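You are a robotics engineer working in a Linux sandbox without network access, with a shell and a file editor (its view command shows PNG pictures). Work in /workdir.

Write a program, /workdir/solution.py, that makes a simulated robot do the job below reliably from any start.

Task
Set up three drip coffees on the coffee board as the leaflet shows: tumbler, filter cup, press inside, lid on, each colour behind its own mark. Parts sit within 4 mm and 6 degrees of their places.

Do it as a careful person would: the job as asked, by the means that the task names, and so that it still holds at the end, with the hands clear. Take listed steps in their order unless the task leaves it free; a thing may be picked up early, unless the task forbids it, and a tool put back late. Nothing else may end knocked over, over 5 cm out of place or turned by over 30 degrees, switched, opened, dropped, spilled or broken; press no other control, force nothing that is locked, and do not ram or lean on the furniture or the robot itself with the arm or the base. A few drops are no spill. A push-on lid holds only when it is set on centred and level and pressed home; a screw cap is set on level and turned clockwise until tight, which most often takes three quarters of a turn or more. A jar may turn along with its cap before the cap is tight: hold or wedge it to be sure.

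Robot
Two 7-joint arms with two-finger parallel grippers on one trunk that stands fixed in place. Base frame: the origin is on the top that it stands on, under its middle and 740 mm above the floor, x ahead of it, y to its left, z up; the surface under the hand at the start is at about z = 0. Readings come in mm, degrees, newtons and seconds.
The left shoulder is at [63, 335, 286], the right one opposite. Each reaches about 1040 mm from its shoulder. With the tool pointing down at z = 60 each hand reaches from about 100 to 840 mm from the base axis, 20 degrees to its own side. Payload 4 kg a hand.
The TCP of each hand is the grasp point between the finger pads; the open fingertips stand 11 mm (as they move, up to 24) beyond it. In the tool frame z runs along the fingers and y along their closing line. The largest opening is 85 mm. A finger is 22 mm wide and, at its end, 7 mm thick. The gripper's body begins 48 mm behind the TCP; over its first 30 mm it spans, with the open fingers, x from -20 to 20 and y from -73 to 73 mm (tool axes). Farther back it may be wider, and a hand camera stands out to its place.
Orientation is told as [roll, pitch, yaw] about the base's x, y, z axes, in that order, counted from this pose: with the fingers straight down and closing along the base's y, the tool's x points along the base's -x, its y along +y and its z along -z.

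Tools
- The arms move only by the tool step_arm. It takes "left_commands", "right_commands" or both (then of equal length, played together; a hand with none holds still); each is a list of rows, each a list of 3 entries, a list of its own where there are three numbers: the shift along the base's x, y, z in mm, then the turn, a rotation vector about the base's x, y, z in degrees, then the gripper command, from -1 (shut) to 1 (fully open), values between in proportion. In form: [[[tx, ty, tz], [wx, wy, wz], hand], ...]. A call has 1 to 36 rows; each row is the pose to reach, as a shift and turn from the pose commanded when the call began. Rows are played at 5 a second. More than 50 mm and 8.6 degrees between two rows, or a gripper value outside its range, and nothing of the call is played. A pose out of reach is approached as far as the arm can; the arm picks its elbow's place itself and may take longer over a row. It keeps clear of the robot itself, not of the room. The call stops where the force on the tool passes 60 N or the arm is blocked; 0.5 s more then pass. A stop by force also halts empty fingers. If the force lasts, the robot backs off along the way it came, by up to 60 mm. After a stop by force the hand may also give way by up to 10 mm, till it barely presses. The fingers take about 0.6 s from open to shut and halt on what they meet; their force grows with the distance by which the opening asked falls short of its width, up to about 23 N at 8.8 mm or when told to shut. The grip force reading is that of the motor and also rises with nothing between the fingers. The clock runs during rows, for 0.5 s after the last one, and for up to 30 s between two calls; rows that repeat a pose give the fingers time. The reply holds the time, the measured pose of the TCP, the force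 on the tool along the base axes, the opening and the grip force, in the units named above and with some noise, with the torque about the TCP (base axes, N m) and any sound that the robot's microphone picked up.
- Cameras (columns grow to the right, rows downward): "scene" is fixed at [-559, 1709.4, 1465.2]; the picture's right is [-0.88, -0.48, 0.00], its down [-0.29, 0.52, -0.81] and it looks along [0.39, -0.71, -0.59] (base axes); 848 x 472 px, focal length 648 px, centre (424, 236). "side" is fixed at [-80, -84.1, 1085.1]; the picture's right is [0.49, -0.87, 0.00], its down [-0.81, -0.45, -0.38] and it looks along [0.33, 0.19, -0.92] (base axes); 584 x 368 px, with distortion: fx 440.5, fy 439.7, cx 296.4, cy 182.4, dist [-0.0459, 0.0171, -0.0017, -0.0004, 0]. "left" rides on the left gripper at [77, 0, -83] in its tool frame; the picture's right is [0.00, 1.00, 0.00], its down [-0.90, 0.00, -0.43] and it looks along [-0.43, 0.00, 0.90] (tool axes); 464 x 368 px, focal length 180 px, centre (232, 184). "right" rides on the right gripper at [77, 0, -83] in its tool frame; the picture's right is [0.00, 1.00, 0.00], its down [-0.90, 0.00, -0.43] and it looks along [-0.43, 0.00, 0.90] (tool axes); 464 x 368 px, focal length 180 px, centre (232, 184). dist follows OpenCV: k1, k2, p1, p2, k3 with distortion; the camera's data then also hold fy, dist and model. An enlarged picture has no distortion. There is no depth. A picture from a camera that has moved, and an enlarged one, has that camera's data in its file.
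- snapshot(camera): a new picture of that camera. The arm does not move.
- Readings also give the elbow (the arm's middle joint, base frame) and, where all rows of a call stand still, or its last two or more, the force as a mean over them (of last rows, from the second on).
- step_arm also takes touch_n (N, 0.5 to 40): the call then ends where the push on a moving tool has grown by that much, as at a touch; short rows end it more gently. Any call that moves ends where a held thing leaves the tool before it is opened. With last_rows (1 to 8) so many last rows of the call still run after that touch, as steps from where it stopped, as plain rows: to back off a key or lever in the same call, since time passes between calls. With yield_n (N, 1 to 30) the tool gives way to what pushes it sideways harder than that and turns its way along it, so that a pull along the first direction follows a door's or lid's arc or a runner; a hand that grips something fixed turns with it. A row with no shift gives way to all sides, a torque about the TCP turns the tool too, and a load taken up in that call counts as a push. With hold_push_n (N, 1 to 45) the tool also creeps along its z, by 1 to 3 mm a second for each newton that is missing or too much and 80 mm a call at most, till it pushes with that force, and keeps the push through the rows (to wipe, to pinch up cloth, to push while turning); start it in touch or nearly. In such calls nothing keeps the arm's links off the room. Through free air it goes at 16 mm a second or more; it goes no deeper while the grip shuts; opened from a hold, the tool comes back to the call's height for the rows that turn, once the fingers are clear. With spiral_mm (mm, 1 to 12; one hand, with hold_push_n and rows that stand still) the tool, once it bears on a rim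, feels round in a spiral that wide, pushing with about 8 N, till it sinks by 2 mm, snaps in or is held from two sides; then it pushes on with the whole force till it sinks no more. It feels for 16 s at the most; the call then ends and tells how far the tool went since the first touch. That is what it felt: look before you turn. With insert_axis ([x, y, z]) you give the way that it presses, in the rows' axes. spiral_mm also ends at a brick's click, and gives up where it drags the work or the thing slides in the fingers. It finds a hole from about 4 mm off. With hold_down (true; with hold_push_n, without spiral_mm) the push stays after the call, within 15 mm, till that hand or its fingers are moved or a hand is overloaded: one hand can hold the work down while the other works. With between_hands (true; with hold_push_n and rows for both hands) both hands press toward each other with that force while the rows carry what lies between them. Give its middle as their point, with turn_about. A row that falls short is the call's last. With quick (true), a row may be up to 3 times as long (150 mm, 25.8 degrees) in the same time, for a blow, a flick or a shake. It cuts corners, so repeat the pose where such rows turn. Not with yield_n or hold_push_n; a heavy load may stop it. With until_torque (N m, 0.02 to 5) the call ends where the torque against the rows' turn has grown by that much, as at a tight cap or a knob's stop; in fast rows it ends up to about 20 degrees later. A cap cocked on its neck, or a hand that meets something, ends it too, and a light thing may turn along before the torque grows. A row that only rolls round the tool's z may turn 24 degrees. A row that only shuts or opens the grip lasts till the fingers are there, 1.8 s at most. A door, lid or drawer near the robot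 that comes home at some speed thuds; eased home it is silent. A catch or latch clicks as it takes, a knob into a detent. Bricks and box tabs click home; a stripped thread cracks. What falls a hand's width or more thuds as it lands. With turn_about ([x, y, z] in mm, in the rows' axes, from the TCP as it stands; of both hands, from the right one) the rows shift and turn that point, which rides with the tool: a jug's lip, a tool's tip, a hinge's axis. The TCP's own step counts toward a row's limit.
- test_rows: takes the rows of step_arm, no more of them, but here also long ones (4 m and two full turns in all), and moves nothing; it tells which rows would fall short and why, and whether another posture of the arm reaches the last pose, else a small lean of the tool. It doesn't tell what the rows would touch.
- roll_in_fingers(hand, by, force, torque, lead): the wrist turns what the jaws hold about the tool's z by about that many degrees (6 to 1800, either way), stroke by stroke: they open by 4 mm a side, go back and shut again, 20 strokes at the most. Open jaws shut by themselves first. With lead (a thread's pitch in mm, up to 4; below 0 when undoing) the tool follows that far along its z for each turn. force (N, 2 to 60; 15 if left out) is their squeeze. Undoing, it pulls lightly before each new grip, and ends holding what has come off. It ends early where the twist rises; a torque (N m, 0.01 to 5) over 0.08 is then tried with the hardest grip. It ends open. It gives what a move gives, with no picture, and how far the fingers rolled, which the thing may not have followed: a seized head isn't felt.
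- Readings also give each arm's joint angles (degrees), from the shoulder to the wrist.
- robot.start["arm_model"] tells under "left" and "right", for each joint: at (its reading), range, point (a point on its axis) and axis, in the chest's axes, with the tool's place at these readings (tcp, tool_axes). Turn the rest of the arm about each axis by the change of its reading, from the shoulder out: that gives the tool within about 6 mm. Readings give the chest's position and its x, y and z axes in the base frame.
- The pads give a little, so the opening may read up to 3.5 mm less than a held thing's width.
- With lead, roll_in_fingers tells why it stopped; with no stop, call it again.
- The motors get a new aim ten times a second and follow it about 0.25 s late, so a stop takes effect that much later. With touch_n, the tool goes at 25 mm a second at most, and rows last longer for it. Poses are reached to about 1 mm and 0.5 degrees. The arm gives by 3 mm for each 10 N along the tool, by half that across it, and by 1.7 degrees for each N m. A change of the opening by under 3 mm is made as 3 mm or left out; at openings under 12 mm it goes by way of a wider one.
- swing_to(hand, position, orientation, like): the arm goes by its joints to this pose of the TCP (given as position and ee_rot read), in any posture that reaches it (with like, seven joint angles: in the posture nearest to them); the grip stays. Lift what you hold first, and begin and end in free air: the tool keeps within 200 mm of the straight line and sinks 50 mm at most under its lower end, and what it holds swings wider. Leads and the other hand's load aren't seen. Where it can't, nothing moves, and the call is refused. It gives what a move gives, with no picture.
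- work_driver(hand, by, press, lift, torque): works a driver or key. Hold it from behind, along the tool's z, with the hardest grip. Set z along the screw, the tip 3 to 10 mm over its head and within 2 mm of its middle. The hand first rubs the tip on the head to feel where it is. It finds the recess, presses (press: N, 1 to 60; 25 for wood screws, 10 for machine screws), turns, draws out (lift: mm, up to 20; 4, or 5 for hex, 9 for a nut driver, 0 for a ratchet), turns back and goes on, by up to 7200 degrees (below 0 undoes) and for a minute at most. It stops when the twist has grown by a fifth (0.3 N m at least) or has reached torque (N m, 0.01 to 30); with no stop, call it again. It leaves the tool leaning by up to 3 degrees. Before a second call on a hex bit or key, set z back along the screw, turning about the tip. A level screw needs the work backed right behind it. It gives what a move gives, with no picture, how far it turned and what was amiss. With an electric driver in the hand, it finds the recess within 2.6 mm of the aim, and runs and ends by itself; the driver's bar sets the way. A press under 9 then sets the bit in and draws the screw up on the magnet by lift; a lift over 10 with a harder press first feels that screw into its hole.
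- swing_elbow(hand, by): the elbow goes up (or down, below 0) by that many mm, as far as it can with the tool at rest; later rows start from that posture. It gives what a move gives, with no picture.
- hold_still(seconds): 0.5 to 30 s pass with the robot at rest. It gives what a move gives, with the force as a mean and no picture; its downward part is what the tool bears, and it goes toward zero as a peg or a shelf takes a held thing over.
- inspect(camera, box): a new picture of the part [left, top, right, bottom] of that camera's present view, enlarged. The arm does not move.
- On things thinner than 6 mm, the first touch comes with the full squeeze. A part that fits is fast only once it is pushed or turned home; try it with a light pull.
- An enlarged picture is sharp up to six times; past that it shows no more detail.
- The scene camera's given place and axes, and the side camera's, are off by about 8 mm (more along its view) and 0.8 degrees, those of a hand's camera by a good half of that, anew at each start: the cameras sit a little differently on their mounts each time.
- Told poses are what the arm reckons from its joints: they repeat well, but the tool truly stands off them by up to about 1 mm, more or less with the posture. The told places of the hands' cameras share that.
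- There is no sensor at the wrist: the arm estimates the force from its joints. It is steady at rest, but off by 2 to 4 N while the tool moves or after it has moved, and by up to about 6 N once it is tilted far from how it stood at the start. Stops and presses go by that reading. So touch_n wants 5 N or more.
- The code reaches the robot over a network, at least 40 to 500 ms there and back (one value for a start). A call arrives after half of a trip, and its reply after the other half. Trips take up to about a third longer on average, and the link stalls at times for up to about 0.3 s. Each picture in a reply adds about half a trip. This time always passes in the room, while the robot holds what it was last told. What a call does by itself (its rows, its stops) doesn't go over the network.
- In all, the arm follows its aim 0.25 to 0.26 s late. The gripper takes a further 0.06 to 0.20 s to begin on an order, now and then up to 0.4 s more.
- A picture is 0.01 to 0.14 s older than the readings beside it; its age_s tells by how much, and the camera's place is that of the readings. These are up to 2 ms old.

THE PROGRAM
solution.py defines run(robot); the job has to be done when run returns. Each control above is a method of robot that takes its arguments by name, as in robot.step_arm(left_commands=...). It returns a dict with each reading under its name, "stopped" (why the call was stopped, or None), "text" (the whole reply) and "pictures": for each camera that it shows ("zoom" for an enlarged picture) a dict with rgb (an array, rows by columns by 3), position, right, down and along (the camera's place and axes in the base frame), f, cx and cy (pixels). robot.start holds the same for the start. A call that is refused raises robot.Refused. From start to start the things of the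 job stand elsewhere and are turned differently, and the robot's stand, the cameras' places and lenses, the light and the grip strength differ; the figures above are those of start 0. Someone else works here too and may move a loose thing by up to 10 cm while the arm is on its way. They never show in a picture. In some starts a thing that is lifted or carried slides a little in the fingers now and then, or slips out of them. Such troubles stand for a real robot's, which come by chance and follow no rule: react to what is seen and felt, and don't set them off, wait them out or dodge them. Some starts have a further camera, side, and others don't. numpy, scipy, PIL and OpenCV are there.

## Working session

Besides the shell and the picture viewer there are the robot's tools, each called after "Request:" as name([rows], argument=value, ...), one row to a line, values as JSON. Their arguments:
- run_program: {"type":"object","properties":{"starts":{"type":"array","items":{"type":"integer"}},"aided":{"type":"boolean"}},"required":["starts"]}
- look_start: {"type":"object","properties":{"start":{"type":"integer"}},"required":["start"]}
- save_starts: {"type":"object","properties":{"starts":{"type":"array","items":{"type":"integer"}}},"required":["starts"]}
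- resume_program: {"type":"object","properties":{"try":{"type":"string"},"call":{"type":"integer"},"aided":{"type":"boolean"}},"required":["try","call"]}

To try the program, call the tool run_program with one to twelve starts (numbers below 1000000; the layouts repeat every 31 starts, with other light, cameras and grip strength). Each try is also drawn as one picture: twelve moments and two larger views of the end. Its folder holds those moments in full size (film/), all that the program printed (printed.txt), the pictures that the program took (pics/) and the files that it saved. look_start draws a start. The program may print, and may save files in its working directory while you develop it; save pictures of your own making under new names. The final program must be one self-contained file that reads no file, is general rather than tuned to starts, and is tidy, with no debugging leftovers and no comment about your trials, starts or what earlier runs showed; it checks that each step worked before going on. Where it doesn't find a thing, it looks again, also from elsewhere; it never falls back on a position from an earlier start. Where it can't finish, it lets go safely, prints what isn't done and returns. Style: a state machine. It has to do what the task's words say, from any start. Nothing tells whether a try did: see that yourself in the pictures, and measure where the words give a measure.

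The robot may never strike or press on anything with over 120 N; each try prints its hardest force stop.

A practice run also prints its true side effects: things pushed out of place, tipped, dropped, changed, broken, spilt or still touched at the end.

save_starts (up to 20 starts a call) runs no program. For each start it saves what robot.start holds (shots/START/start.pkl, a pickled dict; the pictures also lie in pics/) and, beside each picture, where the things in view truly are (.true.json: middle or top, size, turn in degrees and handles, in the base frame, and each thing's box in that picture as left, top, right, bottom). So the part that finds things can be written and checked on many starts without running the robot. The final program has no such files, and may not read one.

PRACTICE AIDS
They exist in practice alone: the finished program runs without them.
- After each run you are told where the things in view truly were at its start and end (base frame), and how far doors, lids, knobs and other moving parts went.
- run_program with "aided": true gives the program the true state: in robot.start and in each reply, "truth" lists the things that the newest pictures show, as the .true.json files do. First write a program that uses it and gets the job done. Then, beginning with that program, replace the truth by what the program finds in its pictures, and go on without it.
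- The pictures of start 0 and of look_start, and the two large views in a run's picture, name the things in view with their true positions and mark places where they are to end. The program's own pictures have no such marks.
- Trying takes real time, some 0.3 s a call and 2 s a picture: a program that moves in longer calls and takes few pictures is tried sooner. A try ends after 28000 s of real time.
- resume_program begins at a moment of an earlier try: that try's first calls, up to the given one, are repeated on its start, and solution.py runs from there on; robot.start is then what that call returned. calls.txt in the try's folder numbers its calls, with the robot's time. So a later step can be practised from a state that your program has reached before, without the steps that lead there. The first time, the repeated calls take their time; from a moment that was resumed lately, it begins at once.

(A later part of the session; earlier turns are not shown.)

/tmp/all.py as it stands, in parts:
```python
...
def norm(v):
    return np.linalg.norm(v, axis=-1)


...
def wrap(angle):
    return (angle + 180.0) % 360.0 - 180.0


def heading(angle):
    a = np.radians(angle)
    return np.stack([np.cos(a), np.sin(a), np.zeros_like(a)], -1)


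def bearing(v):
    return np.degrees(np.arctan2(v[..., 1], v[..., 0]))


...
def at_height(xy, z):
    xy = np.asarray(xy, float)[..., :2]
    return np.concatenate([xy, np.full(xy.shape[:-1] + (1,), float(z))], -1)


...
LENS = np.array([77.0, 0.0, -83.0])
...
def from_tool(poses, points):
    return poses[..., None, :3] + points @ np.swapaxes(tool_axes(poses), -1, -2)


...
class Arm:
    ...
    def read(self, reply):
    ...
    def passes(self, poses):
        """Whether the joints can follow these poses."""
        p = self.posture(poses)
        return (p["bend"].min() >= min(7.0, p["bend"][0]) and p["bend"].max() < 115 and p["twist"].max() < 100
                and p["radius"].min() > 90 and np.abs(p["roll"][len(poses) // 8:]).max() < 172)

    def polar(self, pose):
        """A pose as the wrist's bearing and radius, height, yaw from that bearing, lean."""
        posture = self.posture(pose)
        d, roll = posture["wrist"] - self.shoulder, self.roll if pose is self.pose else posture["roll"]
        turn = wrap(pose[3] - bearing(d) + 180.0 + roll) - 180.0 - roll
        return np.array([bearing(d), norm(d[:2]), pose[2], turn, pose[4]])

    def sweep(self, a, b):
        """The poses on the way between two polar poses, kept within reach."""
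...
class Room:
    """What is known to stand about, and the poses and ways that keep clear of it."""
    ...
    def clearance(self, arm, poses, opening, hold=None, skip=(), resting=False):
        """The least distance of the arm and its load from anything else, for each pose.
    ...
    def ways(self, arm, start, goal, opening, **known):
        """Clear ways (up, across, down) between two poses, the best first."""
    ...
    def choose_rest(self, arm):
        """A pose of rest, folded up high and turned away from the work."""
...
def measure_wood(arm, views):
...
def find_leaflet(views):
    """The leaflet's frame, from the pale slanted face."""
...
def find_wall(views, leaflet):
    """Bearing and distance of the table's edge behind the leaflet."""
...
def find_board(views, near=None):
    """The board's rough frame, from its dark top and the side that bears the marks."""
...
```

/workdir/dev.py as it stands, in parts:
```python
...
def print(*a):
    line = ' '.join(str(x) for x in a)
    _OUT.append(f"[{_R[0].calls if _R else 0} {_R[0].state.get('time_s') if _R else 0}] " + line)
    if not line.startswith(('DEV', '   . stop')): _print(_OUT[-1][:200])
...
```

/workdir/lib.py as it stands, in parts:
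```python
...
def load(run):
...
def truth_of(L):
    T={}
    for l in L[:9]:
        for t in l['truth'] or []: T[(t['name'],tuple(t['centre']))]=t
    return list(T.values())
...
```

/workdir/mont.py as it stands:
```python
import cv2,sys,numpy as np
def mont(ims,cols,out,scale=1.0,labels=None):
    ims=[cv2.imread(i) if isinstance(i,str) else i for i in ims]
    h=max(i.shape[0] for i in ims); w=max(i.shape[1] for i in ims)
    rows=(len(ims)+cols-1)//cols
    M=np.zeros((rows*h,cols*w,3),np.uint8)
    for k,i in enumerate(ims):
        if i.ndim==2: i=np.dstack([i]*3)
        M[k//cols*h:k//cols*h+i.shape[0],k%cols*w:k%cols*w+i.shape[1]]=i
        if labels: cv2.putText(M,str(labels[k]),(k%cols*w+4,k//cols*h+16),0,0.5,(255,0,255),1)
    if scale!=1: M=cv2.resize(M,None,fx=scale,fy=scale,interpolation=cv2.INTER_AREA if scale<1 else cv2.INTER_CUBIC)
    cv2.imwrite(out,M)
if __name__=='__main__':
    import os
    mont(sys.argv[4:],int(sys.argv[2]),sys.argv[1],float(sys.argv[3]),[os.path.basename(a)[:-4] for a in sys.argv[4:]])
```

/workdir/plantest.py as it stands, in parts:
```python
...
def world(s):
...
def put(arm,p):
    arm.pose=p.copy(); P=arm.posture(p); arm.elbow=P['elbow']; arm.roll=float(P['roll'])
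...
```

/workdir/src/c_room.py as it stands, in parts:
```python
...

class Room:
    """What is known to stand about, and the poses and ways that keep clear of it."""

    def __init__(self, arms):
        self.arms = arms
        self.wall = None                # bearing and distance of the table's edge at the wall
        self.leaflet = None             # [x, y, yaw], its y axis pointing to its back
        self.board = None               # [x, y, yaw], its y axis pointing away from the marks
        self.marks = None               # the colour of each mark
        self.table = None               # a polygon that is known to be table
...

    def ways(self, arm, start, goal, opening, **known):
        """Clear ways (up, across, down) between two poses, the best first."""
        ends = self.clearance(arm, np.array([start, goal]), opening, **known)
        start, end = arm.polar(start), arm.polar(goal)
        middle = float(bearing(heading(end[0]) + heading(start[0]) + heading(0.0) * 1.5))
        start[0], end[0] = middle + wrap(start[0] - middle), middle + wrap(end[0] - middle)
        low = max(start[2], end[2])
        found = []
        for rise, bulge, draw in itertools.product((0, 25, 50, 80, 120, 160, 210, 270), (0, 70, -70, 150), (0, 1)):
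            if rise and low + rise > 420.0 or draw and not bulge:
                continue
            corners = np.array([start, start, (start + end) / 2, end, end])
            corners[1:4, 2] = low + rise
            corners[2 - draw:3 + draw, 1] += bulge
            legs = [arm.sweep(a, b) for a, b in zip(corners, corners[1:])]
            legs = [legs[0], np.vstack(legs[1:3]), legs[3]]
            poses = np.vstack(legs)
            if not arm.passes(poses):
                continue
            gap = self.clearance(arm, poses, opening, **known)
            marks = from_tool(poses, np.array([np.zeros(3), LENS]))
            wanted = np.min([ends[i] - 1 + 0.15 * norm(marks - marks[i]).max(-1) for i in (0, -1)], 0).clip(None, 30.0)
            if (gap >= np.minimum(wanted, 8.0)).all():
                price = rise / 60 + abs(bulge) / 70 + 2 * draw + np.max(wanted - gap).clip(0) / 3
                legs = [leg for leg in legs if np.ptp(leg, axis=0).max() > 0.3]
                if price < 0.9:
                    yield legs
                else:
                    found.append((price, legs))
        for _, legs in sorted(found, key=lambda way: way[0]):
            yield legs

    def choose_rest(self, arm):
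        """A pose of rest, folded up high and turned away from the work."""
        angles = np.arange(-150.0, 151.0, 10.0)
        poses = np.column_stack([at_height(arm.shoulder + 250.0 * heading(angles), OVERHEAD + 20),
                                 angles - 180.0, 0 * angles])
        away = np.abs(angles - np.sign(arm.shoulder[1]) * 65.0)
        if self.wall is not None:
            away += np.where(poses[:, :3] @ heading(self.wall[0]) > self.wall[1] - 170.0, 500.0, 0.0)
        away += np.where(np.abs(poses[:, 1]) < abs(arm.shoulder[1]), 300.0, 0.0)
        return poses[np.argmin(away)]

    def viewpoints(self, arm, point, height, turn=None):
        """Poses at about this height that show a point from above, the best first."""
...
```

```bash
cd /workdir && cat > t22.py <<'E'
from lib import *
arms,V,L=load('010_start22')
for l in L[1:16]:
    st=l['st']; print(l['tag'][:40],l['call'],st['left_position'],st['left_ee_rot'],st['left_elbow'],'|',st['right_position'],st['right_ee_rot'],st['right_elbow'])
for t in truth_of(L): print(t['name'],t['centre'],t.get('turn'))
for a in arms: measure_wood(a,V[:8])
room=Room(arms); room.leaflet=find_leaflet(V[:8]); room.board=find_board(V[:8]); room.wall=find_wall(V[:8],room.leaflet)
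print(room.leaflet,room.board,room.wall)
for a in arms: a.rest=room.choose_rest(a); print(a.shoulder,a.rest)
st=L[12]['st']
for a in arms: a.read(st)
a=arms[0]
print(a.pose,a.polar(a.pose),a.polar(a.rest), room.clearance(a,np.array([a.pose,a.rest]),85.))
print(len(list(room.ways(a,a.pose,a.rest,85.))))
print(open('runs/010_start22/calls.txt').read().split('\n')[38:44])
E
python t22.py
```

```text
snapshot<survey<run<run<run 6 [329.2, 7.8, 349.9] [-0.1, 0.0, -4.9] [130.2, 249.1, 692.9] | [442.5, -505.4, 350.1] [0.0, 0.0, 0.0] [185.1, -327.1, 688.0]
snapshot<survey<run<run<run 8 [329.4, 8.3, 350.2] [0.5, -0.2, 84.3] [118.1, 234.8, 692.0] | [442.5, -505.5, 350.1] [0.0, -0.1, 0.0] [185.1, -327.1, 688.0]
snapshot<survey<run<run<run 10 [330.0, 8.2, 349.8] [-0.2, 0.0, 175.1] [98.0, 217.9, 690.0] | [442.5, -505.5, 350.1] [0.0, -0.1, 0.0] [185.1, -327.1, 688.0]
snapshot<survey<run<run<run 12 [330.2, 8.3, 349.4] [-0.4, 0.0, -95.1] [79.0, 192.9, 682.9] | [442.6, -505.5, 350.2] [0.0, -0.1, 0.0] [185.1, -327.1, 688.0]
snapshot<survey<run<run<run 14 [330.1, 8.3, 349.4] [-0.4, 0.0, -95.1] [79.2, 194.0, 683.0] | [441.6, -505.4, 350.1] [0.0, 0.0, 20.4] [181.1, -333.1, 689.1]
snapshot<survey<run<run<run 16 [330.1, 8.3, 349.4] [-0.4, 0.0, -95.1] [79.2, 194.0, 683.0] | [441.4, -505.8, 350.3] [-0.1, -0.3, 110.3] [168.9, -354.1, 692.0]
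snapshot<survey<run<run<run 18 [330.1, 8.3, 349.4] [-0.4, 0.0, -95.1] [79.2, 194.0, 683.0] | [442.5, -505.9, 350.7] [0.1, 0.2, -159.7] [159.1, -370.9, 693.1]
snapshot<survey<run<run<run 20 [330.1, 8.3, 349.4] [-0.4, 0.0, -95.1] [79.2, 194.0, 683.0] | [442.0, -505.4, 349.7] [-0.2, 0.2, -69.6] [153.0, -390.0, 692.0]
zoom<calibrate<run<run<run 29 [256.5, -260.8, 250.2] [0.0, 0.2, -135.0] [121.0, 23.0, 566.9] | [145.4, -565.1, 359.9] [0.0, -0.1, 110.1] [12.0, -283.0, 701.1]
zoom<calibrate<run<run<run 33 [257.3, -221.3, 149.5] [0.1, 0.0, 150.0] [152.0, 48.0, 584.0] | [145.4, -565.1, 359.8] [0.0, -0.1, 110.1] [12.0, -283.0, 701.1]
zoom<calibrate<run<run<run 37 [337.5, -180.2, 239.5] [0.0, -0.1, 74.6] [216.1, 104.0, 605.0] | [145.4, -565.1, 359.9] [0.0, -0.1, 110.1] [12.0, -283.0, 701.1]
zoom<calibrate<run<run<run 41 [416.6, -221.5, 159.5] [0.0, 0.0, 15.1] [290.0, 62.0, 514.9] | [145.4, -565.1, 359.9] [0.0, -0.1, 110.1] [12.0, -283.0, 701.1]
zoom<calibrate<run<run<run 57 [416.7, -220.5, 159.6] [0.0, 0.0, 15.0] [269.0, 52.1, 521.9] | [300.9, -172.7, 250.3] [0.1, -0.1, 104.9] [85.0, -349.1, 706.2]
zoom<calibrate<run<run<run 65 [417.1, -221.4, 159.9] [0.0, 0.0, 15.0] [269.1, 51.0, 521.0] | [261.7, -253.2, 150.3] [-0.1, -0.1, 165.2] [90.0, -349.9, 705.0]
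zoom<calibrate<run<run<run 69 [417.2, -221.0, 159.8] [0.0, 0.0, 15.0] [269.0, 50.9, 522.2] | [301.3, -293.5, 238.4] [0.0, 0.2, -135.3] [30.0, -324.9, 706.0]
coffee board [342.0, -252.0, 11.0] None
milk tumbler [333.0, -16.0, 39.0] None
filter cup [699.0, -384.0, 33.0] None
filter press [140.0, -98.0, 15.0] None
filter lid [682.0, -558.0, 15.0] None
milk tumbler [257.0, 148.0, 39.0] None
filter cup [830.0, -469.0, 33.0] None
filter press [201.0, -29.0, 15.0] None
filter lid [440.0, -399.0, 15.0] None
milk tumbler [134.0, 201.0, 39.0] None
filter cup [574.0, -271.0, 33.0] None
filter press [144.0, 58.0, 15.0] None
filter lid [534.0, -493.0, 15.0] None
leaflet [610.0, -55.0, 133.0] None
[601.  -51.  -42.7] [ 336.7 -261.    62. ] (np.float64(44.41440686250036), 619.7932829087675)
[ 60.2 329.9 285.7] [ 60.2 579.9 360.  -90.    0. ]
[  60.2 -330.1  285.7] [ 145.7 -565.   360.  -250.    -0. ]
[ 416.6 -221.5  159.5   15.1    0. ] [ -57.1  656.6  159.5 -287.8    0. ] [  90.  250.  360. -180.    0.] [125.1  69.6]
0
['39 66.5 s step_arm', '40 68.2 s step_arm', '41 68.3 s inspect', '42 72.1 s swing_elbow', '43 72.4 s test_rows', '44 72.6 s test_rows']
```

View /workdir/runs/010_start22/film.png

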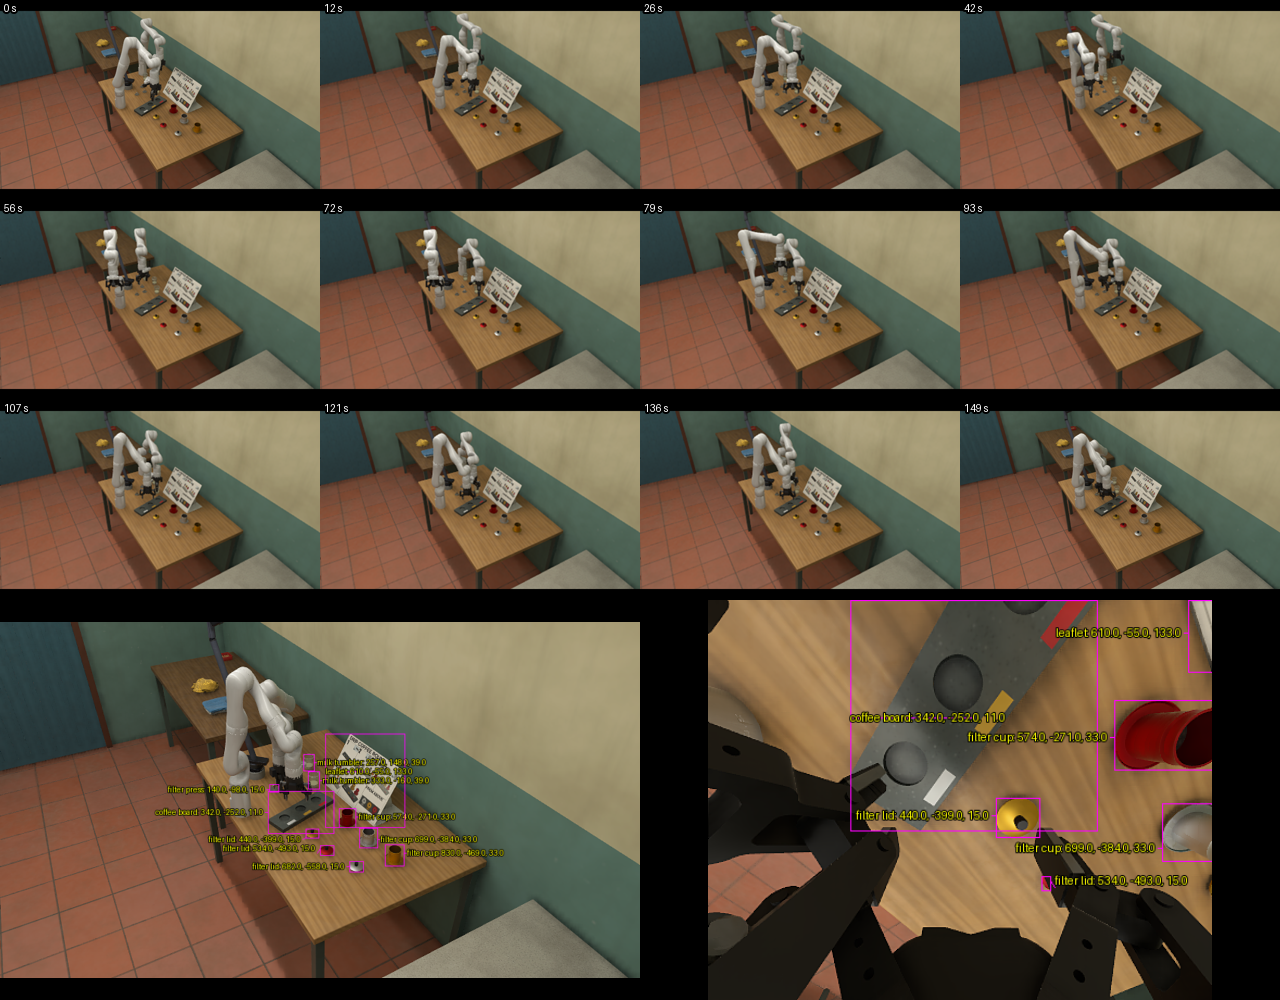

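```bash
cd /workdir && cat events.py; grep -n "left the tool" runs/0*/dev.txt runs/006_start0/printed.txt | cut -c1-300; ls runs/006_start0; tail -5 runs/006_start0/printed.txt | cut -c1-300; cat plantest.py
```

```text
from lib import *
for run in sys.argv[1:]:
    L=pickle.load(open(f'runs/{run}/log.pkl','rb')); known=[]
    for i,l in enumerate(L):
        for t in l['truth'] or []:
            c=np.array(t['centre'])
            if any(n==t['name'] and norm(c-p)<2.5 for n,p in known): continue
            known.append((t['name'],c))
            near=min(norm(c-l['st'][h+'_position']) for h in('left','right'))
            if i>8 and not (l.get('holds') and near<60) and not 'check' in l['tag']: print(run,l['call'],l['tag'][:30],t['name'],c,'tilt',t['tilt'])
runs/009_start0/dev.txt:147:[530 1039.7]    . stop 530 1039.7 stopped in row 10 (right hand): the held thing left the tool; the commanded pose is now the measured one
runs/010_start26/dev.txt:44:[198 377.4]    . stop 198 377.4 stopped in row 10 (right hand): the held thing left the tool; the commanded pose is now the measured one [184.8, 546.3, 359.8] [407.2, -273.4, 171.4] ['heard: thud']
runs/006_start0/printed.txt:15:left [367. 338. 250.] err [  0.    0.4 -18.3] stopped in row 5 (left hand): the held thing left the tool;  0.0 [0.4, -1.3, 1.0]
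calls.txt
film
film.png
log.pkl
pics
printed.txt
solution.py
right [ 353.6 -214.3   42.3] err [0. 0. 0.]  16.3 [0.1, -0.9, 0.6]
fine [-0.2  0.   0.1]
right [306.5 134.4 170. ] err [ 0.6 -0.7 -1.1]  16.3 [1.3, -0.6, 1.0]
right [307.1 133.7 168.9] err [-0.2  0.5  0.9]  34.6 [1.6, -0.9, 1.0]
[('coffee board', [310.0, 128.0, 11.0], 0), ('filter cup', [306.0, 137.0, 49.0], 0), ('filter press', [306.0, 136.0, 59.0], 0), ('filter lid', [306.0, 138.0, 91.0], 0)]
import pickle,json,glob,time,sys
exec(''.join(open(f'src/{n}.py').read() for n in('a_head','b_arm','c_room')))
np.set_printoptions(precision=1,suppress=True,linewidth=170)
class Rb: pass
def world(s):
    rb=Rb(); rb.start=pickle.load(open(f'shots/{s}/start.pkl','rb'))
    T={}
    for f in glob.glob(f'shots/{s}/pics/*.true.json'):
        for t in json.load(open(f))['things']: T[(t['name'],tuple(t['centre']))]=t
    arms=[Arm(rb,'left'),Arm(rb,'right')]; room=Room(arms)
    for t in T.values():
        c=np.array(t['centre'])
        if t['name']=='coffee board': room.board=np.array([*c[:2],t['yaw']])
        elif t['name']=='leaflet': room.leaflet=np.array([*c[:2],t['yaw']])
        else: room.parts.append(Part([k for k in ORDER if k.name in t['name']][0],'x',at_height(c,0)))
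    room.wall=(0.,760.) if s!=22 else (50.,520.)
    for a in arms: a.rest=room.choose_rest(a)
    room.table=cv2.convexHull(np.float32([p.foot[:2] for p in room.parts]+[a.shoulder[:2] for a in arms]+[room.leaflet[:2]]))
    return room
def put(arm,p):
    arm.pose=p.copy(); P=arm.posture(p); arm.elbow=P['elbow']; arm.roll=float(P['roll'])
if __name__=='__main__':
  for s in range(int(sys.argv[1]),31,int(sys.argv[2])):
    room=world(s); t0=time.time(); out=[]
    for a in room.arms: put(a,a.rest)
    for kind in ORDER:
        for slot,part in enumerate([p for p in room.parts if p.kind is kind]):
            foot=room.slot(slot,kind.seat)
            pl=room.plan(part,foot,slot)
            if not pl:
                pl=room.plan_by_stages(part,foot,slot)
                if pl:
                    out.append(f"[{pl.arm.name[0].upper()}{pl.hold.lean:.0f}/{pl.cost:.1f} {part.foot[:2]}>{pl.foot[:2]}]"); part.foot=pl.foot; pl=room.plan(part,foot,slot)
            out.append(f"{kind.name[0]}:{pl.arm.name[0].upper()}{pl.hold.lean:.0f}/{pl.cost:.1f}" if pl else f'{kind.name[0]}:NONE{part.foot[:2]}')
            part.foot=foot; part.slot=slot
    print(s,' '.join(out),f'{time.time()-t0:.0f}s',flush=True)
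```

View /workdir/runs/006_start0/film.png

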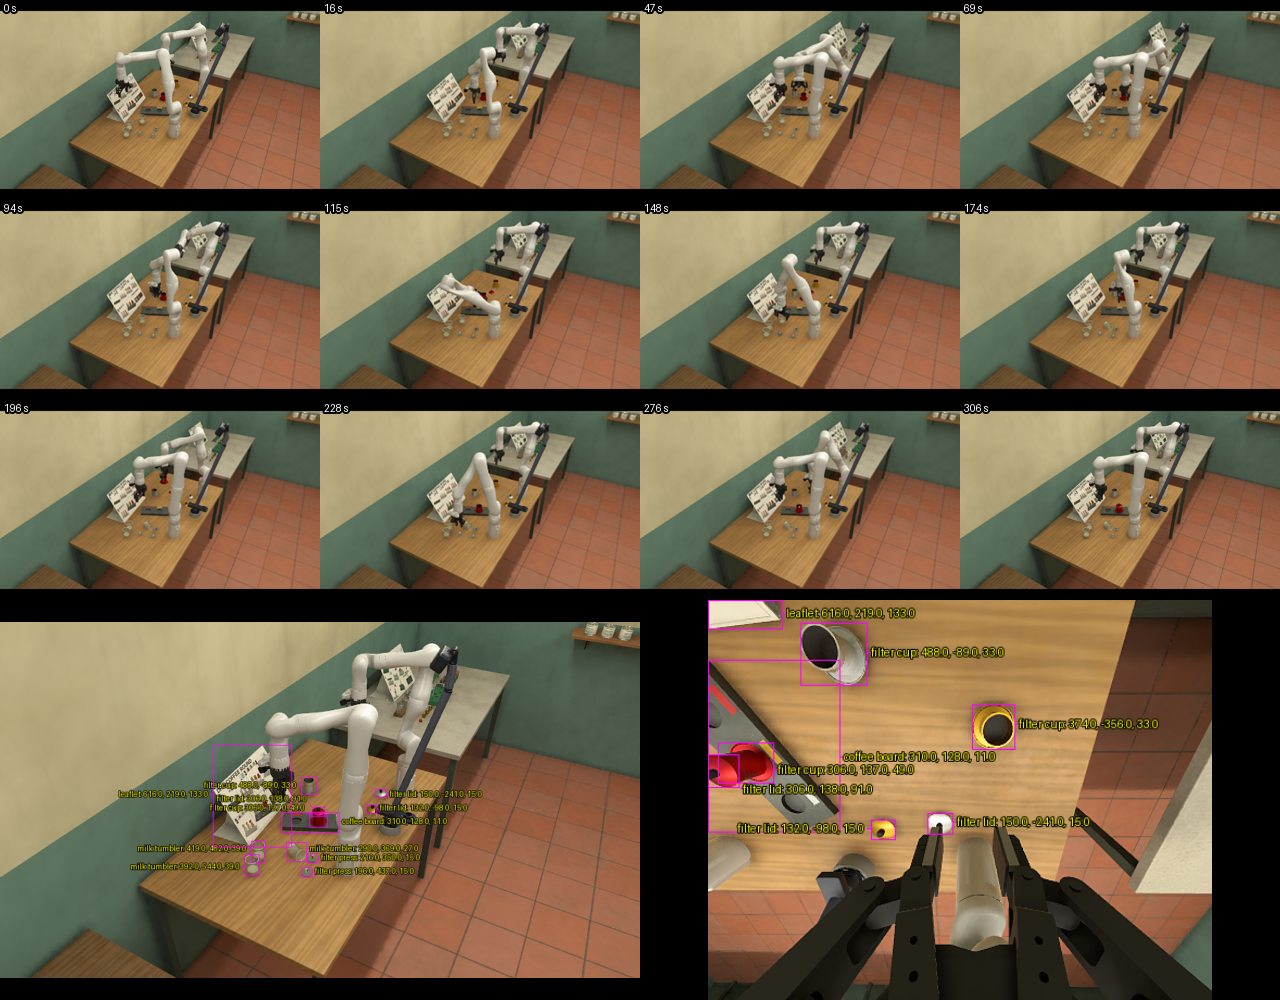

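```bash
cd /workdir && python - <<'E'
import re
s=open('src/c_room.py').read()
old=s[s.index('    def ways(self'):s.index('    def choose_rest')]
new='''    def ways(self, arm, start, goal, opening, **known):
        """Clear ways (up, across, down) between two poses, the best first."""
        ends = self.clearance(arm, np.array([start, goal]), opening, **known)
        found = []
        for price, corners in routes(arm.polar(start), arm.polar(goal)):
            while found and found[0][0] <= price + 0.5:
                yield found.pop(0)[1]
            legs = [arm.sweep(a, b) for a, b in zip(corners, corners[1:])]
            legs = [legs[0], np.vstack(legs[1:-1]), legs[-1]]
            poses = np.vstack(legs)
            if not arm.passes(poses):
                continue
            gap = self.clearance(arm, poses, opening, **known)
            marks = from_tool(poses, np.array([np.zeros(3), LENS]))
            wanted = np.min([ends[i] - 1 + 0.15 * norm(marks - marks[i]).max(-1) for i in (0, -1)], 0).clip(None, 30.0)
            if (gap >= np.minimum(wanted, 8.0)).all():
                legs = [leg for leg in legs if np.ptp(leg, axis=0).max() > 0.3]
                found.append((price + np.max(wanted - gap).clip(0) / 3, legs))
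                found.sort(key=lambda way: way[0])
        for _, legs in found:
            yield legs

'''
s=s.replace(old,new)
s=s.replace('''class Room:
''','''def routes(start, end):
    """Corners of routes between two polar poses, with their prices, the plainest first."""
    middle = float(bearing(heading(end[0]) + heading(start[0]) + heading(0.0) * 1.5))
    start[0], end[0] = middle + wrap(start[0] - middle), middle + wrap(end[0] - middle)
    low, found = max(start[2], end[2]), []
    for rise in (0, 25, 50, 80, 120, 160, 210, 270):
        if rise and low + rise > 420.0:
            break
        plain = start + np.array([0, 0, 1 / 3, 2 / 3, 1, 1])[:, None] * (end - start)
        plain[1:5, 2] = low + rise
        found.append((rise / 60, plain))
        for bulge, early in itertools.product((60, -60, 130, -130), (0, 1)):
            corners = plain.copy()
            corners[2 - early:4 + early, 1] += bulge
            found.append((rise / 60 + abs(bulge) / 60 + 2 * early, corners))
        for radius in (340.0, 250.0, 180.0):
            corners = plain.copy()
            corners[2:4, :2] = (start[0], radius), (end[0], radius)
            found.append((rise / 60 + 800 / radius, corners))
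    return sorted(found, key=lambda route: route[0])


class Room:
''')
open('src/c_room.py','w').write(s)
s=open('plantest.py').read()
s=s.replace("(50.,520.)","(44.5,620.)")
open('plantest.py','w').write(s)
E
cat > waytest.py <<'E'
from plantest import *
for s in range(int(sys.argv[1]),31,int(sys.argv[2])):
    room=world(s); t0=time.time(); out=[]
    for a in room.arms: put(a,a.rest)
    parts=room.parts; 
    for a in room.arms:
        room.parts=[]; c=at_height(room.board,22); side=1; n=0; bad=0
        for roll,h in ((115, 250.0), (40, 150.0), (-40, 240.0), (-115, 160.0)):
            V=room.viewpoints(a,c,h,roll); n+=bool(V)
            for p in V[:2]:
                bad+=next(room.ways(a,p,a.rest,85.),None) is None
                bad+=next(room.ways(a,a.rest,p,85.),None) is None
        out.append(f'{a.name} views {n} bad {bad}')
        room.parts=parts; bad=0;n=0
        for part in parts:
            V=room.viewpoints(a,at_height(part.foot,30),230.); n+=bool(V)
            for p in V[:1]: bad+=next(room.ways(a,p,a.rest,85.),None) is None
        out.append(f'parts {n} bad {bad} |')
    print(s,room.board,*out,f'{time.time()-t0:.0f}s',flush=True)
E
(python waytest.py 0 2 > w0.txt &  python waytest.py 1 2 > w1.txt; wait); sort -n w0.txt w1.txt
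```

```text
0 [310. 128.  26.] left views 4 bad 0 parts 12 bad 0 | right views 4 bad 0 parts 11 bad 0 | 2s
1 [261.   3. -17.] left views 4 bad 0 parts 12 bad 0 | right views 4 bad 0 parts 12 bad 0 | 2s
2 [ 227.   50. -128.] left views 4 bad 0 parts 12 bad 0 | right views 4 bad 0 parts 12 bad 0 | 2s
3 [257.  -9. -10.] left views 4 bad 0 parts 12 bad 0 | right views 4 bad 0 parts 12 bad 0 | 2s
4 [176.  33. -88.] left views 4 bad 0 parts 12 bad 0 | right views 4 bad 0 parts 11 bad 0 | 2s
5 [223. 164. 168.] left views 4 bad 0 parts 12 bad 0 | right views 4 bad 0 parts 10 bad 0 | 1s
6 [ 233.  -23. -140.] left views 4 bad 0 parts 11 bad 0 | right views 4 bad 0 parts 12 bad 0 | 2s
7 [ 275.   27. -152.] left views 4 bad 0 parts 12 bad 0 | right views 4 bad 0 parts 11 bad 0 | 2s
8 [283. 108.  12.] left views 4 bad 0 parts 12 bad 0 | right views 4 bad 0 parts 10 bad 0 | 2s
9 [252. 170.  -4.] left views 4 bad 0 parts 12 bad 0 | right views 4 bad 0 parts 10 bad 0 | 2s
10 [275. 147. -79.] left views 4 bad 0 parts 12 bad 0 | right views 4 bad 0 parts 9 bad 0 | 2s
11 [177. 163. 178.] left views 4 bad 0 parts 12 bad 0 | right views 4 bad 0 parts 8 bad 0 | 2s
12 [288. 160. 161.] left views 4 bad 0 parts 12 bad 0 | right views 4 bad 0 parts 12 bad 0 | 2s
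13 [214. -90. -87.] left views 4 bad 0 parts 10 bad 0 | right views 4 bad 0 parts 12 bad 0 | 2s
14 [256.   5.  18.] left views 4 bad 0 parts 12 bad 0 | right views 4 bad 0 parts 11 bad 0 | 2s
15 [246.  -3. 165.] left views 4 bad 0 parts 11 bad 0 | right views 4 bad 0 parts 12 bad 0 | 2s
16 [ 243.   19. -170.] left views 4 bad 0 parts 12 bad 0 | right views 4 bad 0 parts 12 bad 0 | 2s
17 [222. -52. -81.] left views 4 bad 0 parts 11 bad 0 | right views 4 bad 0 parts 12 bad 0 | 2s
18 [303. 155. -90.] left views 4 bad 0 parts 12 bad 0 | right views 4 bad 0 parts 10 bad 0 | 2s
19 [ 253.  -14. -160.] left views 4 bad 0 parts 12 bad 0 | right views 4 bad 0 parts 12 bad 0 | 2s
20 [ 208. -166.  -98.] left views 4 bad 0 parts 9 bad 0 | right views 4 bad 0 parts 12 bad 0 | 3s
21 [277.  14. -26.] left views 4 bad 0 parts 12 bad 0 | right views 4 bad 0 parts 12 bad 0 | 3s
22 [ 342. -252.   61.] left views 4 bad 0 parts 8 bad 0 | right views 4 bad 0 parts 12 bad 0 | 4s
23 [260. 130. -90.] left views 4 bad 0 parts 12 bad 0 | right views 4 bad 0 parts 10 bad 0 | 2s
24 [ 261. -120.   34.] left views 4 bad 0 parts 9 bad 0 | right views 4 bad 0 parts 12 bad 0 | 2s
25 [230.  42. -78.] left views 4 bad 0 parts 11 bad 0 | right views 4 bad 0 parts 12 bad 0 | 2s
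26 [231. -16. -92.] left views 4 bad 0 parts 11 bad 0 | right views 4 bad 0 parts 12 bad 0 | 2s
27 [286. -20. -19.] left views 4 bad 0 parts 11 bad 0 | right views 4 bad 0 parts 12 bad 0 | 2s
28 [241.  89. 166.] left views 4 bad 0 parts 12 bad 0 | right views 4 bad 0 parts 12 bad 0 | 2s
29 [282.  48.  64.] left views 4 bad 0 parts 12 bad 0 | right views 4 bad 0 parts 11 bad 0 | 2s
30 [198.   0. -68.] left views 4 bad 0 parts 11 bad 0 | right views 4 bad 0 parts 12 bad 0 | 2s
```

```bash
cd /workdir && grep -h "DEV seat" runs/010_*/dev.txt | sed 's/.*DEV seat //' | sort -k1,2 | awk '{print}' | python -c "
import sys,re,numpy as np
D={}
for l in sys.stdin:
    k=[w for w in ('tumbler','cup','press','lid') if w in l][0]
    D.setdefault(k,[]).append([float(x) for x in re.findall(r'-?\d+\.?\d*',l)])
for k,v in D.items():
    v=np.array(v); print(k,len(v),'xy max',np.hypot(v[:,0],v[:,1]).max().round(1),'z',v[:,2].min(),v[:,2].max(),'tilt',np.sort(v[:,3])[-3:],'score',np.sort(v[:,4])[:3])
"; cat evalhold.py
```

```text
cup 21 xy max 1.0 z -0.9 0.1 tilt [0.3 0.3 0.3] score [0.96 0.97 0.97]
lid 21 xy max 2.2 z -0.9 0.5 tilt [0.3 0.3 0.4] score [0.95 0.95 0.95]
press 23 xy max 3.0 z -1.3 0.7 tilt [0.6 0.6 0.7] score [0.77 0.83 0.83]
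tumbler 21 xy max 1.1 z -0.3 0.8 tilt [0.3 0.3 0.4] score [0.84 0.87 0.87]
from hough import *
import hough
D=[d for d in known(sys.argv[1:]) if d[2]]
rng=np.random.default_rng(0); ims=[]
for k in ORDER:
  DD=[d for d in D if d[1].kind is k and d[0].slid<2]
  for where in('align','set_down'):
    for pert in(0,1):
        E=[];S=[]
        for v,p,_,run in [d for d in DD if where in d[0].log['tag']][:30]:
            tcp,A=v.tool; h0=Hold(p,(p.foot-tcp)@A,p.axis@A)
            d=rng.uniform(-1,1,3)*[3,3,6]*pert; a=np.radians(h0.lean+d[2]); ax=np.array([np.sin(a),0,-np.cos(a)])
            h1=Hold(p,h0.foot+k.pinch*(h0.axis-ax)+[d[0],0,d[1]-2*pert],ax)
            h,s=measure_hold(v,h1); E.append([*(h.foot-h0.foot),h.lean-h0.lean]); S.append(s)
            if (abs(E[-1][0])>1.5 or abs(E[-1][3])>3) and len(ims)<12:
                q=Part(k,None,tcp+A@h.foot,A@h.axis); im=draw(v,part_model(k,q.foot,q.axis)[0],hide=[q] if k is not TUMBLER else ())
                cv2.putText(im,f"{run[4:]} {v.log['call']} p{pert} {np.array(E[-1])}",(4,360),0,.5,(255,255,255)); ims.append(im)
        E=np.array(E)
        if len(E): print(k.name,where,pert,len(E),'mean',E.mean(0),'sd',E.std(0),'max',abs(E).max(0),'score',np.round(np.percentile(S,[0,50]),2).tolist())
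if ims: mont(ims,4,'v/a.png',.9)
```

```bash
cd /workdir && cat hough.py | head -40; timeout 550 python evalhold.py 010_start1 010_start4 010_start20 010_start13 2>&1 | tail -20
```

```text
from lib import *
def known(runs):
    """(view, Part, held) with the pose known from the look before the grip"""
    out=[]
    for run in runs:
        arms,V,L=load(run)
        for a in arms: measure_wood(a,V[:8])
        base=None; n=0
        for v in V:
            l=v.log; v.mount=l['mounts'][v.arm.name]; tcp,A=v.tool
            if not l['truth']: continue
            if l['tag'].startswith('zoom<approach'): hover=v
            if l['tag'].startswith('zoom<take'):
                tr=min([t for t in l['truth']],key=lambda t:norm(t['centre']-tcp))
                ks=[k for k in ORDER if k.name in tr['name']]
                if not ks or norm((tr['centre']-tcp)[:2])>30 or tr['tilt']>3: base=None; continue
                k=ks[0]; p,s=locate(hover,k,at_height(tr['centre'],0),4); n+=1
                out.append((hover,p,False,run)); base=(k,(p.foot-tcp)@A*[1,0,1],UP@A,p.colour,(np.array(tr['centre'])-tcp)@A)
            if l['holds'].get(v.arm.name) and base:
                k=base[0]; tr=min([t for t in l['truth'] if k.name in t['name']],key=lambda t:norm(t['centre']-tcp))
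                v.slid=norm(((np.array(tr['centre'])-tcp)@A-base[4])[[0,2]]); v.tilt=tr['tilt']
                out.append((v,Part(k,base[3],tcp+A@base[1],A@base[2]),True,run))
    return out
if __name__=='__main__':
    D=known(sys.argv[1:]); ims=[]
    for k,rs,zs,look in eval(os.environ['W']):
        R,Z=np.arange(*rs,.1),np.arange(zs[1],zs[0],-.2); S=[]
        for held in(False,True):
            H=np.zeros((len(Z),len(R))); n=0
            for v,p,h,_ in [d for d in D if d[1].kind is k and d[2]==held][:14]:
                P,N=circle(p.foot,p.axis,1,0,72); g=grid(Z,R)
                pts=p.foot+g[:,None,:1]*p.axis+g[:,None,1:]*N
                ok=v.sees(p.foot+p.axis*(zs[1]-2)+N*(rs[1]-2),[p] if k is not TUMBLER else ())
                if ok.sum()<8: continue
                H+=np.clip(contrast(v,pts[:,ok],N[ok],np.full(ok.sum(),look)),0,.6).mean(1).reshape(H.shape); n+=1
            S.append(H/max(n,1))
            pk=(H==ndimage.maximum_filter(H,(15,11)))&(H>.4*H.max())
            print(k.name,held,n,[(round(R[j],1),round(Z[i],1),round(H[i,j]/n,2)) for i,j in zip(*np.nonzero(pk))])
        im=np.vstack([cv2.resize(cv2.applyColorMap(np.uint8(255*s/s.max()),2),(400,200)) for s in S]); ims.append(im)
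    mont(ims,4,'v/a.png')
tumbler align 0 12 mean [-0.  -0.4 -0.  -0. ] sd [0.2 0.3 0.3 0.3] max [0.4 0.9 0.4 0.6] score [0.55, 0.73]
tumbler align 1 12 mean [-0.  -0.4 -0.  -0. ] sd [0.2 0.3 0.3 0.3] max [0.3 0.9 0.4 0.6] score [0.56, 0.73]
tumbler set_down 0 12 mean [ 0.1 -0.3 -0.1 -0.1] sd [0.2 0.3 0.2 0.3] max [0.4 0.7 0.5 0.5] score [0.68, 0.92]
tumbler set_down 1 12 mean [-0.  -0.3  0.   0. ] sd [0.2 0.3 0.4 0.3] max [0.4 0.7 0.7 0.5] score [0.69, 0.89]
cup align 0 12 mean [ 0.1  0.1  0.1 -0.2] sd [0.3 0.4 0.2 0.2] max [0.6 0.8 0.4 0.5] score [0.72, 0.96]
cup align 1 12 mean [ 0.1  0.1 -0.1 -0.1] sd [0.3 0.4 0.7 0.3] max [0.6 0.8 2.2 0.9] score [0.74, 0.96]
cup set_down 0 12 mean [ 0.1  0.1  0.  -0.1] sd [0.3 0.4 0.2 0.2] max [0.5 0.8 0.4 0.4] score [0.86, 0.98]
cup set_down 1 12 mean [ 0.2  0.1 -0.3  0. ] sd [0.3 0.4 1.1 0.5] max [0.9 0.8 3.8 1.5] score [0.79, 0.98]
press align 0 11 mean [-0.3 -0.2 -0.5  1.2] sd [0.4 0.4 0.6 0.7] max [0.9 0.9 1.2 2.3] score [0.83, 0.89]
press align 1 11 mean [-0.3 -0.2 -0.7  1.5] sd [0.3 0.4 0.6 1. ] max [0.9 0.9 1.3 3. ] score [0.83, 0.92]
press set_down 0 11 mean [ 0.1 -0.2 -0.5  0.5] sd [0.9 0.4 0.8 1.1] max [2.7 0.9 2.6 2.2] score [0.66, 0.84]
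press set_down 1 11 mean [ 0.1 -0.3 -0.6  0.5] sd [1.  0.4 0.9 1.3] max [2.8 0.9 2.6 2.1] score [0.66, 0.84]
lid align 0 12 mean [-0.   0.1  0.1 -0.1] sd [0.4 0.4 0.5 1.2] max [1.  0.8 0.8 2.6] score [0.81, 0.95]
lid align 1 12 mean [-0.3  0.1  0.   0.6] sd [0.4 0.4 0.5 1.6] max [0.9 0.8 0.8 4.2] score [0.79, 0.9]
lid set_down 0 13 mean [-0.4  0.1  0.   1.1] sd [0.3 0.5 0.5 2.4] max [0.9 0.8 1.  6. ] score [0.79, 0.84]
lid set_down 1 13 mean [-0.2  0.  -0.1  1.1] sd [0.6 0.4 0.7 2.2] max [1.6 0.8 2.1 5.5] score [0.69, 0.84]
```

```bash
cd /workdir && cat holds.py; for r in 1 2 4 9 13 20 26; do echo == $r; grep -h "DEV hold" runs/010_start$r/dev.txt | sed 's/.*DEV hold //' | tr '\n' ';' | sed 's/  */ /g' | cut -c1-1300; echo; done
```

```text
from lib import *
def held(run):
    arms,V,L=load(run)
    for a in arms: measure_wood(a,V[:8])
    out=[]; base=None
    for v in V:
        l=v.log; v.mount=l['mounts'][v.arm.name]
        h=l['holds'].get(v.arm.name); tcp,A=v.tool
        if not l['truth']: continue
        if l['tag'].startswith('zoom<take'):
            tr=min([t for t in l['truth']],key=lambda t:norm(t['centre']-tcp)); c=(np.array(tr['centre'])-tcp)@A
            base=(c,UP@A,l['call'])
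        if h:
            k=[k for k in ORDER if k.name==h[0]][0]
            tr=min([t for t in l['truth'] if k.name in t['name']],key=lambda t:norm(t['centre']-tcp))
            c=(np.array(tr['centre'])-tcp)@A
            t0=np.degrees(np.arccos(np.clip((A@base[1])[2],-1,1)))
            out.append((v,k,base,c,tr['tilt'],t0))
    return out
if __name__=='__main__':
  for run in sys.argv[1:]:
    last=None
    for v,k,base,c,tilt,t0 in held(run):
        if base[2]!=last: print(f"\n{k.name[:3]} {np.degrees(np.arctan2(base[1][0],-base[1][2])):.0f}:",end=''); last=base[2]
        print(f" {v.log['call']}{(c-base[0])[[0,2]]}t{tilt}/{t0:.0f}",end='')
== 1
tumbler [ 0.4 -0.3 -0.4] 0.3 0.55;tumbler [-0. -0. 0.1] -0.0 0.91;tumbler [ 0.2 -0.3 -0.1] 0.4 0.58;tumbler [ 0. -0. -0.1] 0.0 0.89;tumbler [-0.3 -0.1 0.2] 0.4 0.64;tumbler [ 0.2 -0.2 -0.2] -0.0 0.93;silver cup [ 0.3 -0.2 0.3] -0.2 0.95;silver cup [-0.1 -0. 0. ] 0.1 0.94;gold cup [-0.4 -0.1 0. ] 0.0 0.93;gold cup [ 0.1 0. -0. ] 0.0 0.98;red cup [ 0.2 -0.2 0.2] -0.5 0.99;red cup [-0.1 0. -0. ] 0.1 0.99;press [-0.3 -0.3 0. ] 1.1 0.83;press [-0. -0.1 0. ] -0.2 0.66;press [ 0.2 -0.4 -1.3] 2.3 0.85;press [0. 0. 0.3] -0.5 0.87;press [-0.2 -0.3 0. ] 0.3 0.97;press [ 0.1 0. -0.3] 0.2 0.83;silver lid [-0.5 -0.2 0.1] -0.3 0.98;silver lid [ 0.2 -0. -0.2] -0.3 1.0;gold lid [-0.3 -0.2 0.8] -0.8 0.92;gold lid [ 0.3 -0.1 -0.3] -0.2 0.91;red lid [ 1. -0.3 -0.8] -1.0 1.0;red lid [-1.2 0. 1. ] 0.7 0.79;

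== 2
tumbler [-0. 0.3 0.5] 0.3 0.68;tumbler [ 0.1 0.2 -0.2] -0.0 0.81;tumbler [ 0.6 0.2 -0.5] 0.2 0.54;tumbler [-0.3 0.1 0.4] 0.2 0.82;tumbler [0.6 0.6 0.1] -0.2 0.77;tumbler [-0.2 0. 0.2] 0.1 0.88;silver cup [-0.3 -0.2 0.3] 0.3 0.97;silver cup [ 0. -0. -0.] 0.0 0.99;gold cup [-0.4 -0.2 0.2] -0.0 0.97;gold cup [-0. -0. -0.1] 0.0 0.97;red cup [-0.2 -0.2 0.4] -0.1 0.97;red cup [ 0.1 0. -0.1] 0.1 0.97;press [-0.5 -0.2 -0.1] 0.9 1.0;press [-0.2 0. 0.3] -0.3 0.62;press [-0.3 0.2 -0.3] 1.3 0.93;press [-0.1 -0. 0.2] -0.1 0.88;press [-0.3 0.2 0.2] 1.0 0.99;press [ 0.1 0. -0.1] -0.0 0.98;press [-1. 0.3 0.7] 0.4 0.93;press [-0.1 -0.1 0.1] 0.0 0.92;silver lid [-0. -0. -0.7] -0.2 0.99;silver lid [-0.2 -0. 0.1] 0.2 0.99;gold lid [-0.6 -0.2 0.1] -0.2 0.86;gold lid [-0.1 -0.1 -0.2] 0.4 0.94;red lid [-1. -0.3 0.7] 2.2 0.72;red lid [ 0.4 0.1 -0.4] -2.6 0.86;

== 4
tumbler [ 0.1 -0.7 0.4] -0.5 0.93;tumbler [ 0. 0. -0.3] 0.1 0.88;tumbler [ 0.1 -0.9 -0.4] -0.1 0.82;tumbler [-0.1 0.2 0.1] 0.0 0.96;tumbler [-0.3 -0.8 0.1] 0.2 0.84;tumbler [-0. 0.1 0.1] -0.0 0.97;silver cup [-0.3 0.1 -0. ] -0.4 0.94;silver cup [ 0. 0. -0.1] 0.1 0.97;gold cup [ 0.2 0.2 -0. ] -0.1 0.99;gold cup [ 0.1 -0. -0.1] 0.0 1.0;red cup [ 0.6 0.2 -0. ] -0.4 0.96;red cup [-0. -0. -0.] 0.1 0.97;press [-0.7 -0.8 0.6] 0.6 0.88;press [-0.1 -0. 0.4] -0.7 0.62;press [ 0.2 0.2 -1. ] 0.1 0.99;press [ 0.5 -0. -0.4] -0.7 0.95;press [-0.9 -0.8 -0.2] 1.2 0.89;press [-0. 0. 0.2] -0.5 0.82;silver lid [ 0.2 0.1 -0.1] -0.7 0.95;silver lid [-0.4 -0.1 0.2] 0.4 0.92;gold lid [-0.2 0.2 -0.4] 2.8 0.82;gold lid [ 0.1 -0.3 -0.1] 0.6 0.85;red lid [-1. 0.1 0.7] -0.6 0.83;red lid [ 0.3 0. -0.5] -0.1 0.81;

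== 9
tumbler [ 0.4 -0. -0.2] -0.7 0.88;tumbler [ 0.1 -0. -0.2] 0.0 0.86;tumbler [ 0.4 0.2 -0.1] 0.0 0.65;tumbler [-0.2 -0.1 -0. ] 0.1 0.82;tumbler [-0. 0.1 -0.1] 0.1 0.63;tumbler [-0.2 -0.1 -0.1] 0.1 0.92;silver cup [-0.3 -1.2 0.3] -0.1 0.97;silver cup [ 0. 0. -0.1] 0.0 0.93;gold cup [ 0.2 -0.8 0.2] -2.2 0.67;gold cup [ 0. -0.3 0. ] -0.0 0.69;red cup [-0.8 0.1 1.1] 0.1 1.0;red cup [-0.1 -0. 0. ] 0.1 0.99;press [-0.2 0.1 -1.1] 1.8 0.74;press [-0.1 0. 0.3] -0.3 0.69;press [0.2 0. 1.8] 1.3 0.88;press [-0.1 -0. 0.4] -0.8 0.91;press [-0.3 0. 0.1] 0.4 0.98;press [ 0.1 0. -0.1] -0.2 0.98;press [-0.7 0.1 0.1] 0.9 1.0;press [ 0.2 0. -0.1] -0.5 0.84;silver lid [-0.4 -1. 0.3] -0.6 0.97;silver lid [-0.9 0.1 -0.9] 6.2 0.78;silver lid [-0.3 -0.1 0.1] 0.7 0.79;gold lid [-0.6 0. 0.3] 0.4 0.88;gold lid [ 0.3 -0. -0.4] -0.1 0.87;red lid [-0.5 -1.1 -0.2] 1.9 0.85;red lid [-0. 0.4 -0.3] 1.1 0.78;

== 13
tumbler [-0. -0.2 0.2] -0.0 0.58;tumbler [ 0. -0.1 -0.1] 0.1 0.88;tumbler [ 0.1 -0.3 -0.2] -0.2 0.8;tumbler [-0.2 -0.1 -3.6] 0.2 0.88;tumbler [ 0. 0. -0.1] 0.0 0.9;tumbler [-0. -0.3 -0.3] -0.2 0.81;tumbler [ 0.1 0. -0.2] 0.0 0.94;silver cup [0.5 0.8 0.4] 0.2 0.97;silver cup [-0. -0. -0.1] 0.1 1.0;gold cup [0.5 0.8 0.2] -0.1 0.96;gold cup [-0.1 0. -0.1] 0.1 0.98;red cup [-0.2 0.7 0. ] 0.4 0.99;red cup [ 0.1 0.1 -0.2] -0.1 0.99;press [-0.6 -0.3 -0.9] 2.3 0.85;press [-0.1 -0.1 0.3] -0.3 0.77;press [-0.6 0.9 0.2] 0.9 0.97;press [ 0.3 -0.1 -0.1] -0.5 0.82;press [-0.3 -0.4 1.2] 1.2 0.96;press [0.2 0.1 0.3] -1.0 0.88;silver lid [0.2 0.8 0.1] -0.7 0.98;silver lid [-0.4 -0.2 -1.2] 4.9 0.84;silver lid [-0.9 0.2 0.1] 2.2 0.8;gold lid [ 0.2 0.6 -0.6] 2.4 0.83;gold lid [-0.7 0. 0.5] 1.7 0.83;red lid [-0.4 0.8 0.4] 0.5 0.98;red lid [-0.2 -0. 0.1] -0.1 0.88;

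== 20
tumbler [-0.2 -0.2 0.1] 0.3 0.62;tumbler [ 0.2 0. -0.1] -0.1 0.68;tumbler [-0.2 -0.2 -0.1] 0.1 0.64;tumbler [-0. 0.2 0. ] -0.0 0.89;tumbler [ 0.3 -0. 0.4] -0.0 0.87;tumbler [ 0.2 0.2 -0.5] 0.1 0.93;tumbler [-0.1 0. 0. ] 0.1 0.94;silver cup [ 0.1 -0.3 0.2] -0.1 0.97;silver cup [ 0.1 -0.1 -0.1] 0.1 1.0;gold cup [ 0.1 -0.2 0.4] -0.0 0.99;gold cup [-0. -0. -0.1] 0.0 0.97;red cup [ 0.1 -0.3 -0.2] -0.5 0.74;red cup [-0.1 -0. -0.1] 0.3 0.86;press [ 0. -0.2 -1.2] 1.4 1.0;press [-0.2 0. 0.6] -0.8 0.69;press [-0.3 -0.2 -0.6] 1.8 0.86;press [ 0. -0.1 0.1] -0.2 0.88;press [-0.2 -0.3 -1. ] 1.1 0.92;press [-0.3 0. 1.1] -0.8 0.89;silver lid [-0.4 -0.4 0.8] -0.6 0.98;silver lid [ 0.2 0. -0.1] -0.4 0.9;gold lid [ 0. -0.2 0.3] -1.0 0.94;gold lid [-0.3 -0.1 0. ] 0.5 0.89;red lid [-0.2 -0.4 0.7] -0.9 0.89;red lid [ 0.2 -0. -0.3] 0.2 0.83;

== 26
tumbler [-0. 0.1 0.1] 0.1 0.61;tumbler [-0.1 -0.1 0. ] 0.1 0.92;tumbler [ 0.2 -0.1 -3.5] -0.1 0.68;tumbler [-0.1 0.1 -0.1] 0.1 0.93;tumbler [ 0.2 -0.1 0. ] -0.1 0.66;tumbler [-0. 0.1 -0.3] 0.2 0.92;silver cup [0.5 0.3 0. ] 0.4 0.99;silver cup [-0. 0. -0.1] 0.1 0.97;gold cup [-0.2 0.4 6.8] -0.0 0.97;gold cup [-0. 0. -0.1] 0.1 0.98;red cup [-0.4 0.4 0.5] -0.1 0.95;red cup [ 0. 0. -0.1] 0.1 0.98;press [ 0.5 0.4 -0.8] -0.4 1.0;press [ 0. -0. 0.] -0.4 0.75;press [-0.5 0.4 0.1] 0.8 0.94;press [ 0.4 -0. -0.8] 0.2 0.85;press [-0.5 -0. -0.3] 0.9 0.97;press [ 0.2 0. -0.2] -0.2 0.88;silver lid [-0.7 0.4 0.7] -0.3 0.91;silver lid [ 0. -0. 0.1] -0.2 0.94;gold lid [ 0.4 0.2 -0.6] 1.6 0.8;gold lid [-0.7 0.3 1.2] -1.9 0.97;red lid [0.2 0.3 0.4] 2.2 0.79;red lid [-0.6 -0. -0.2] 2.2 0.83;
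```

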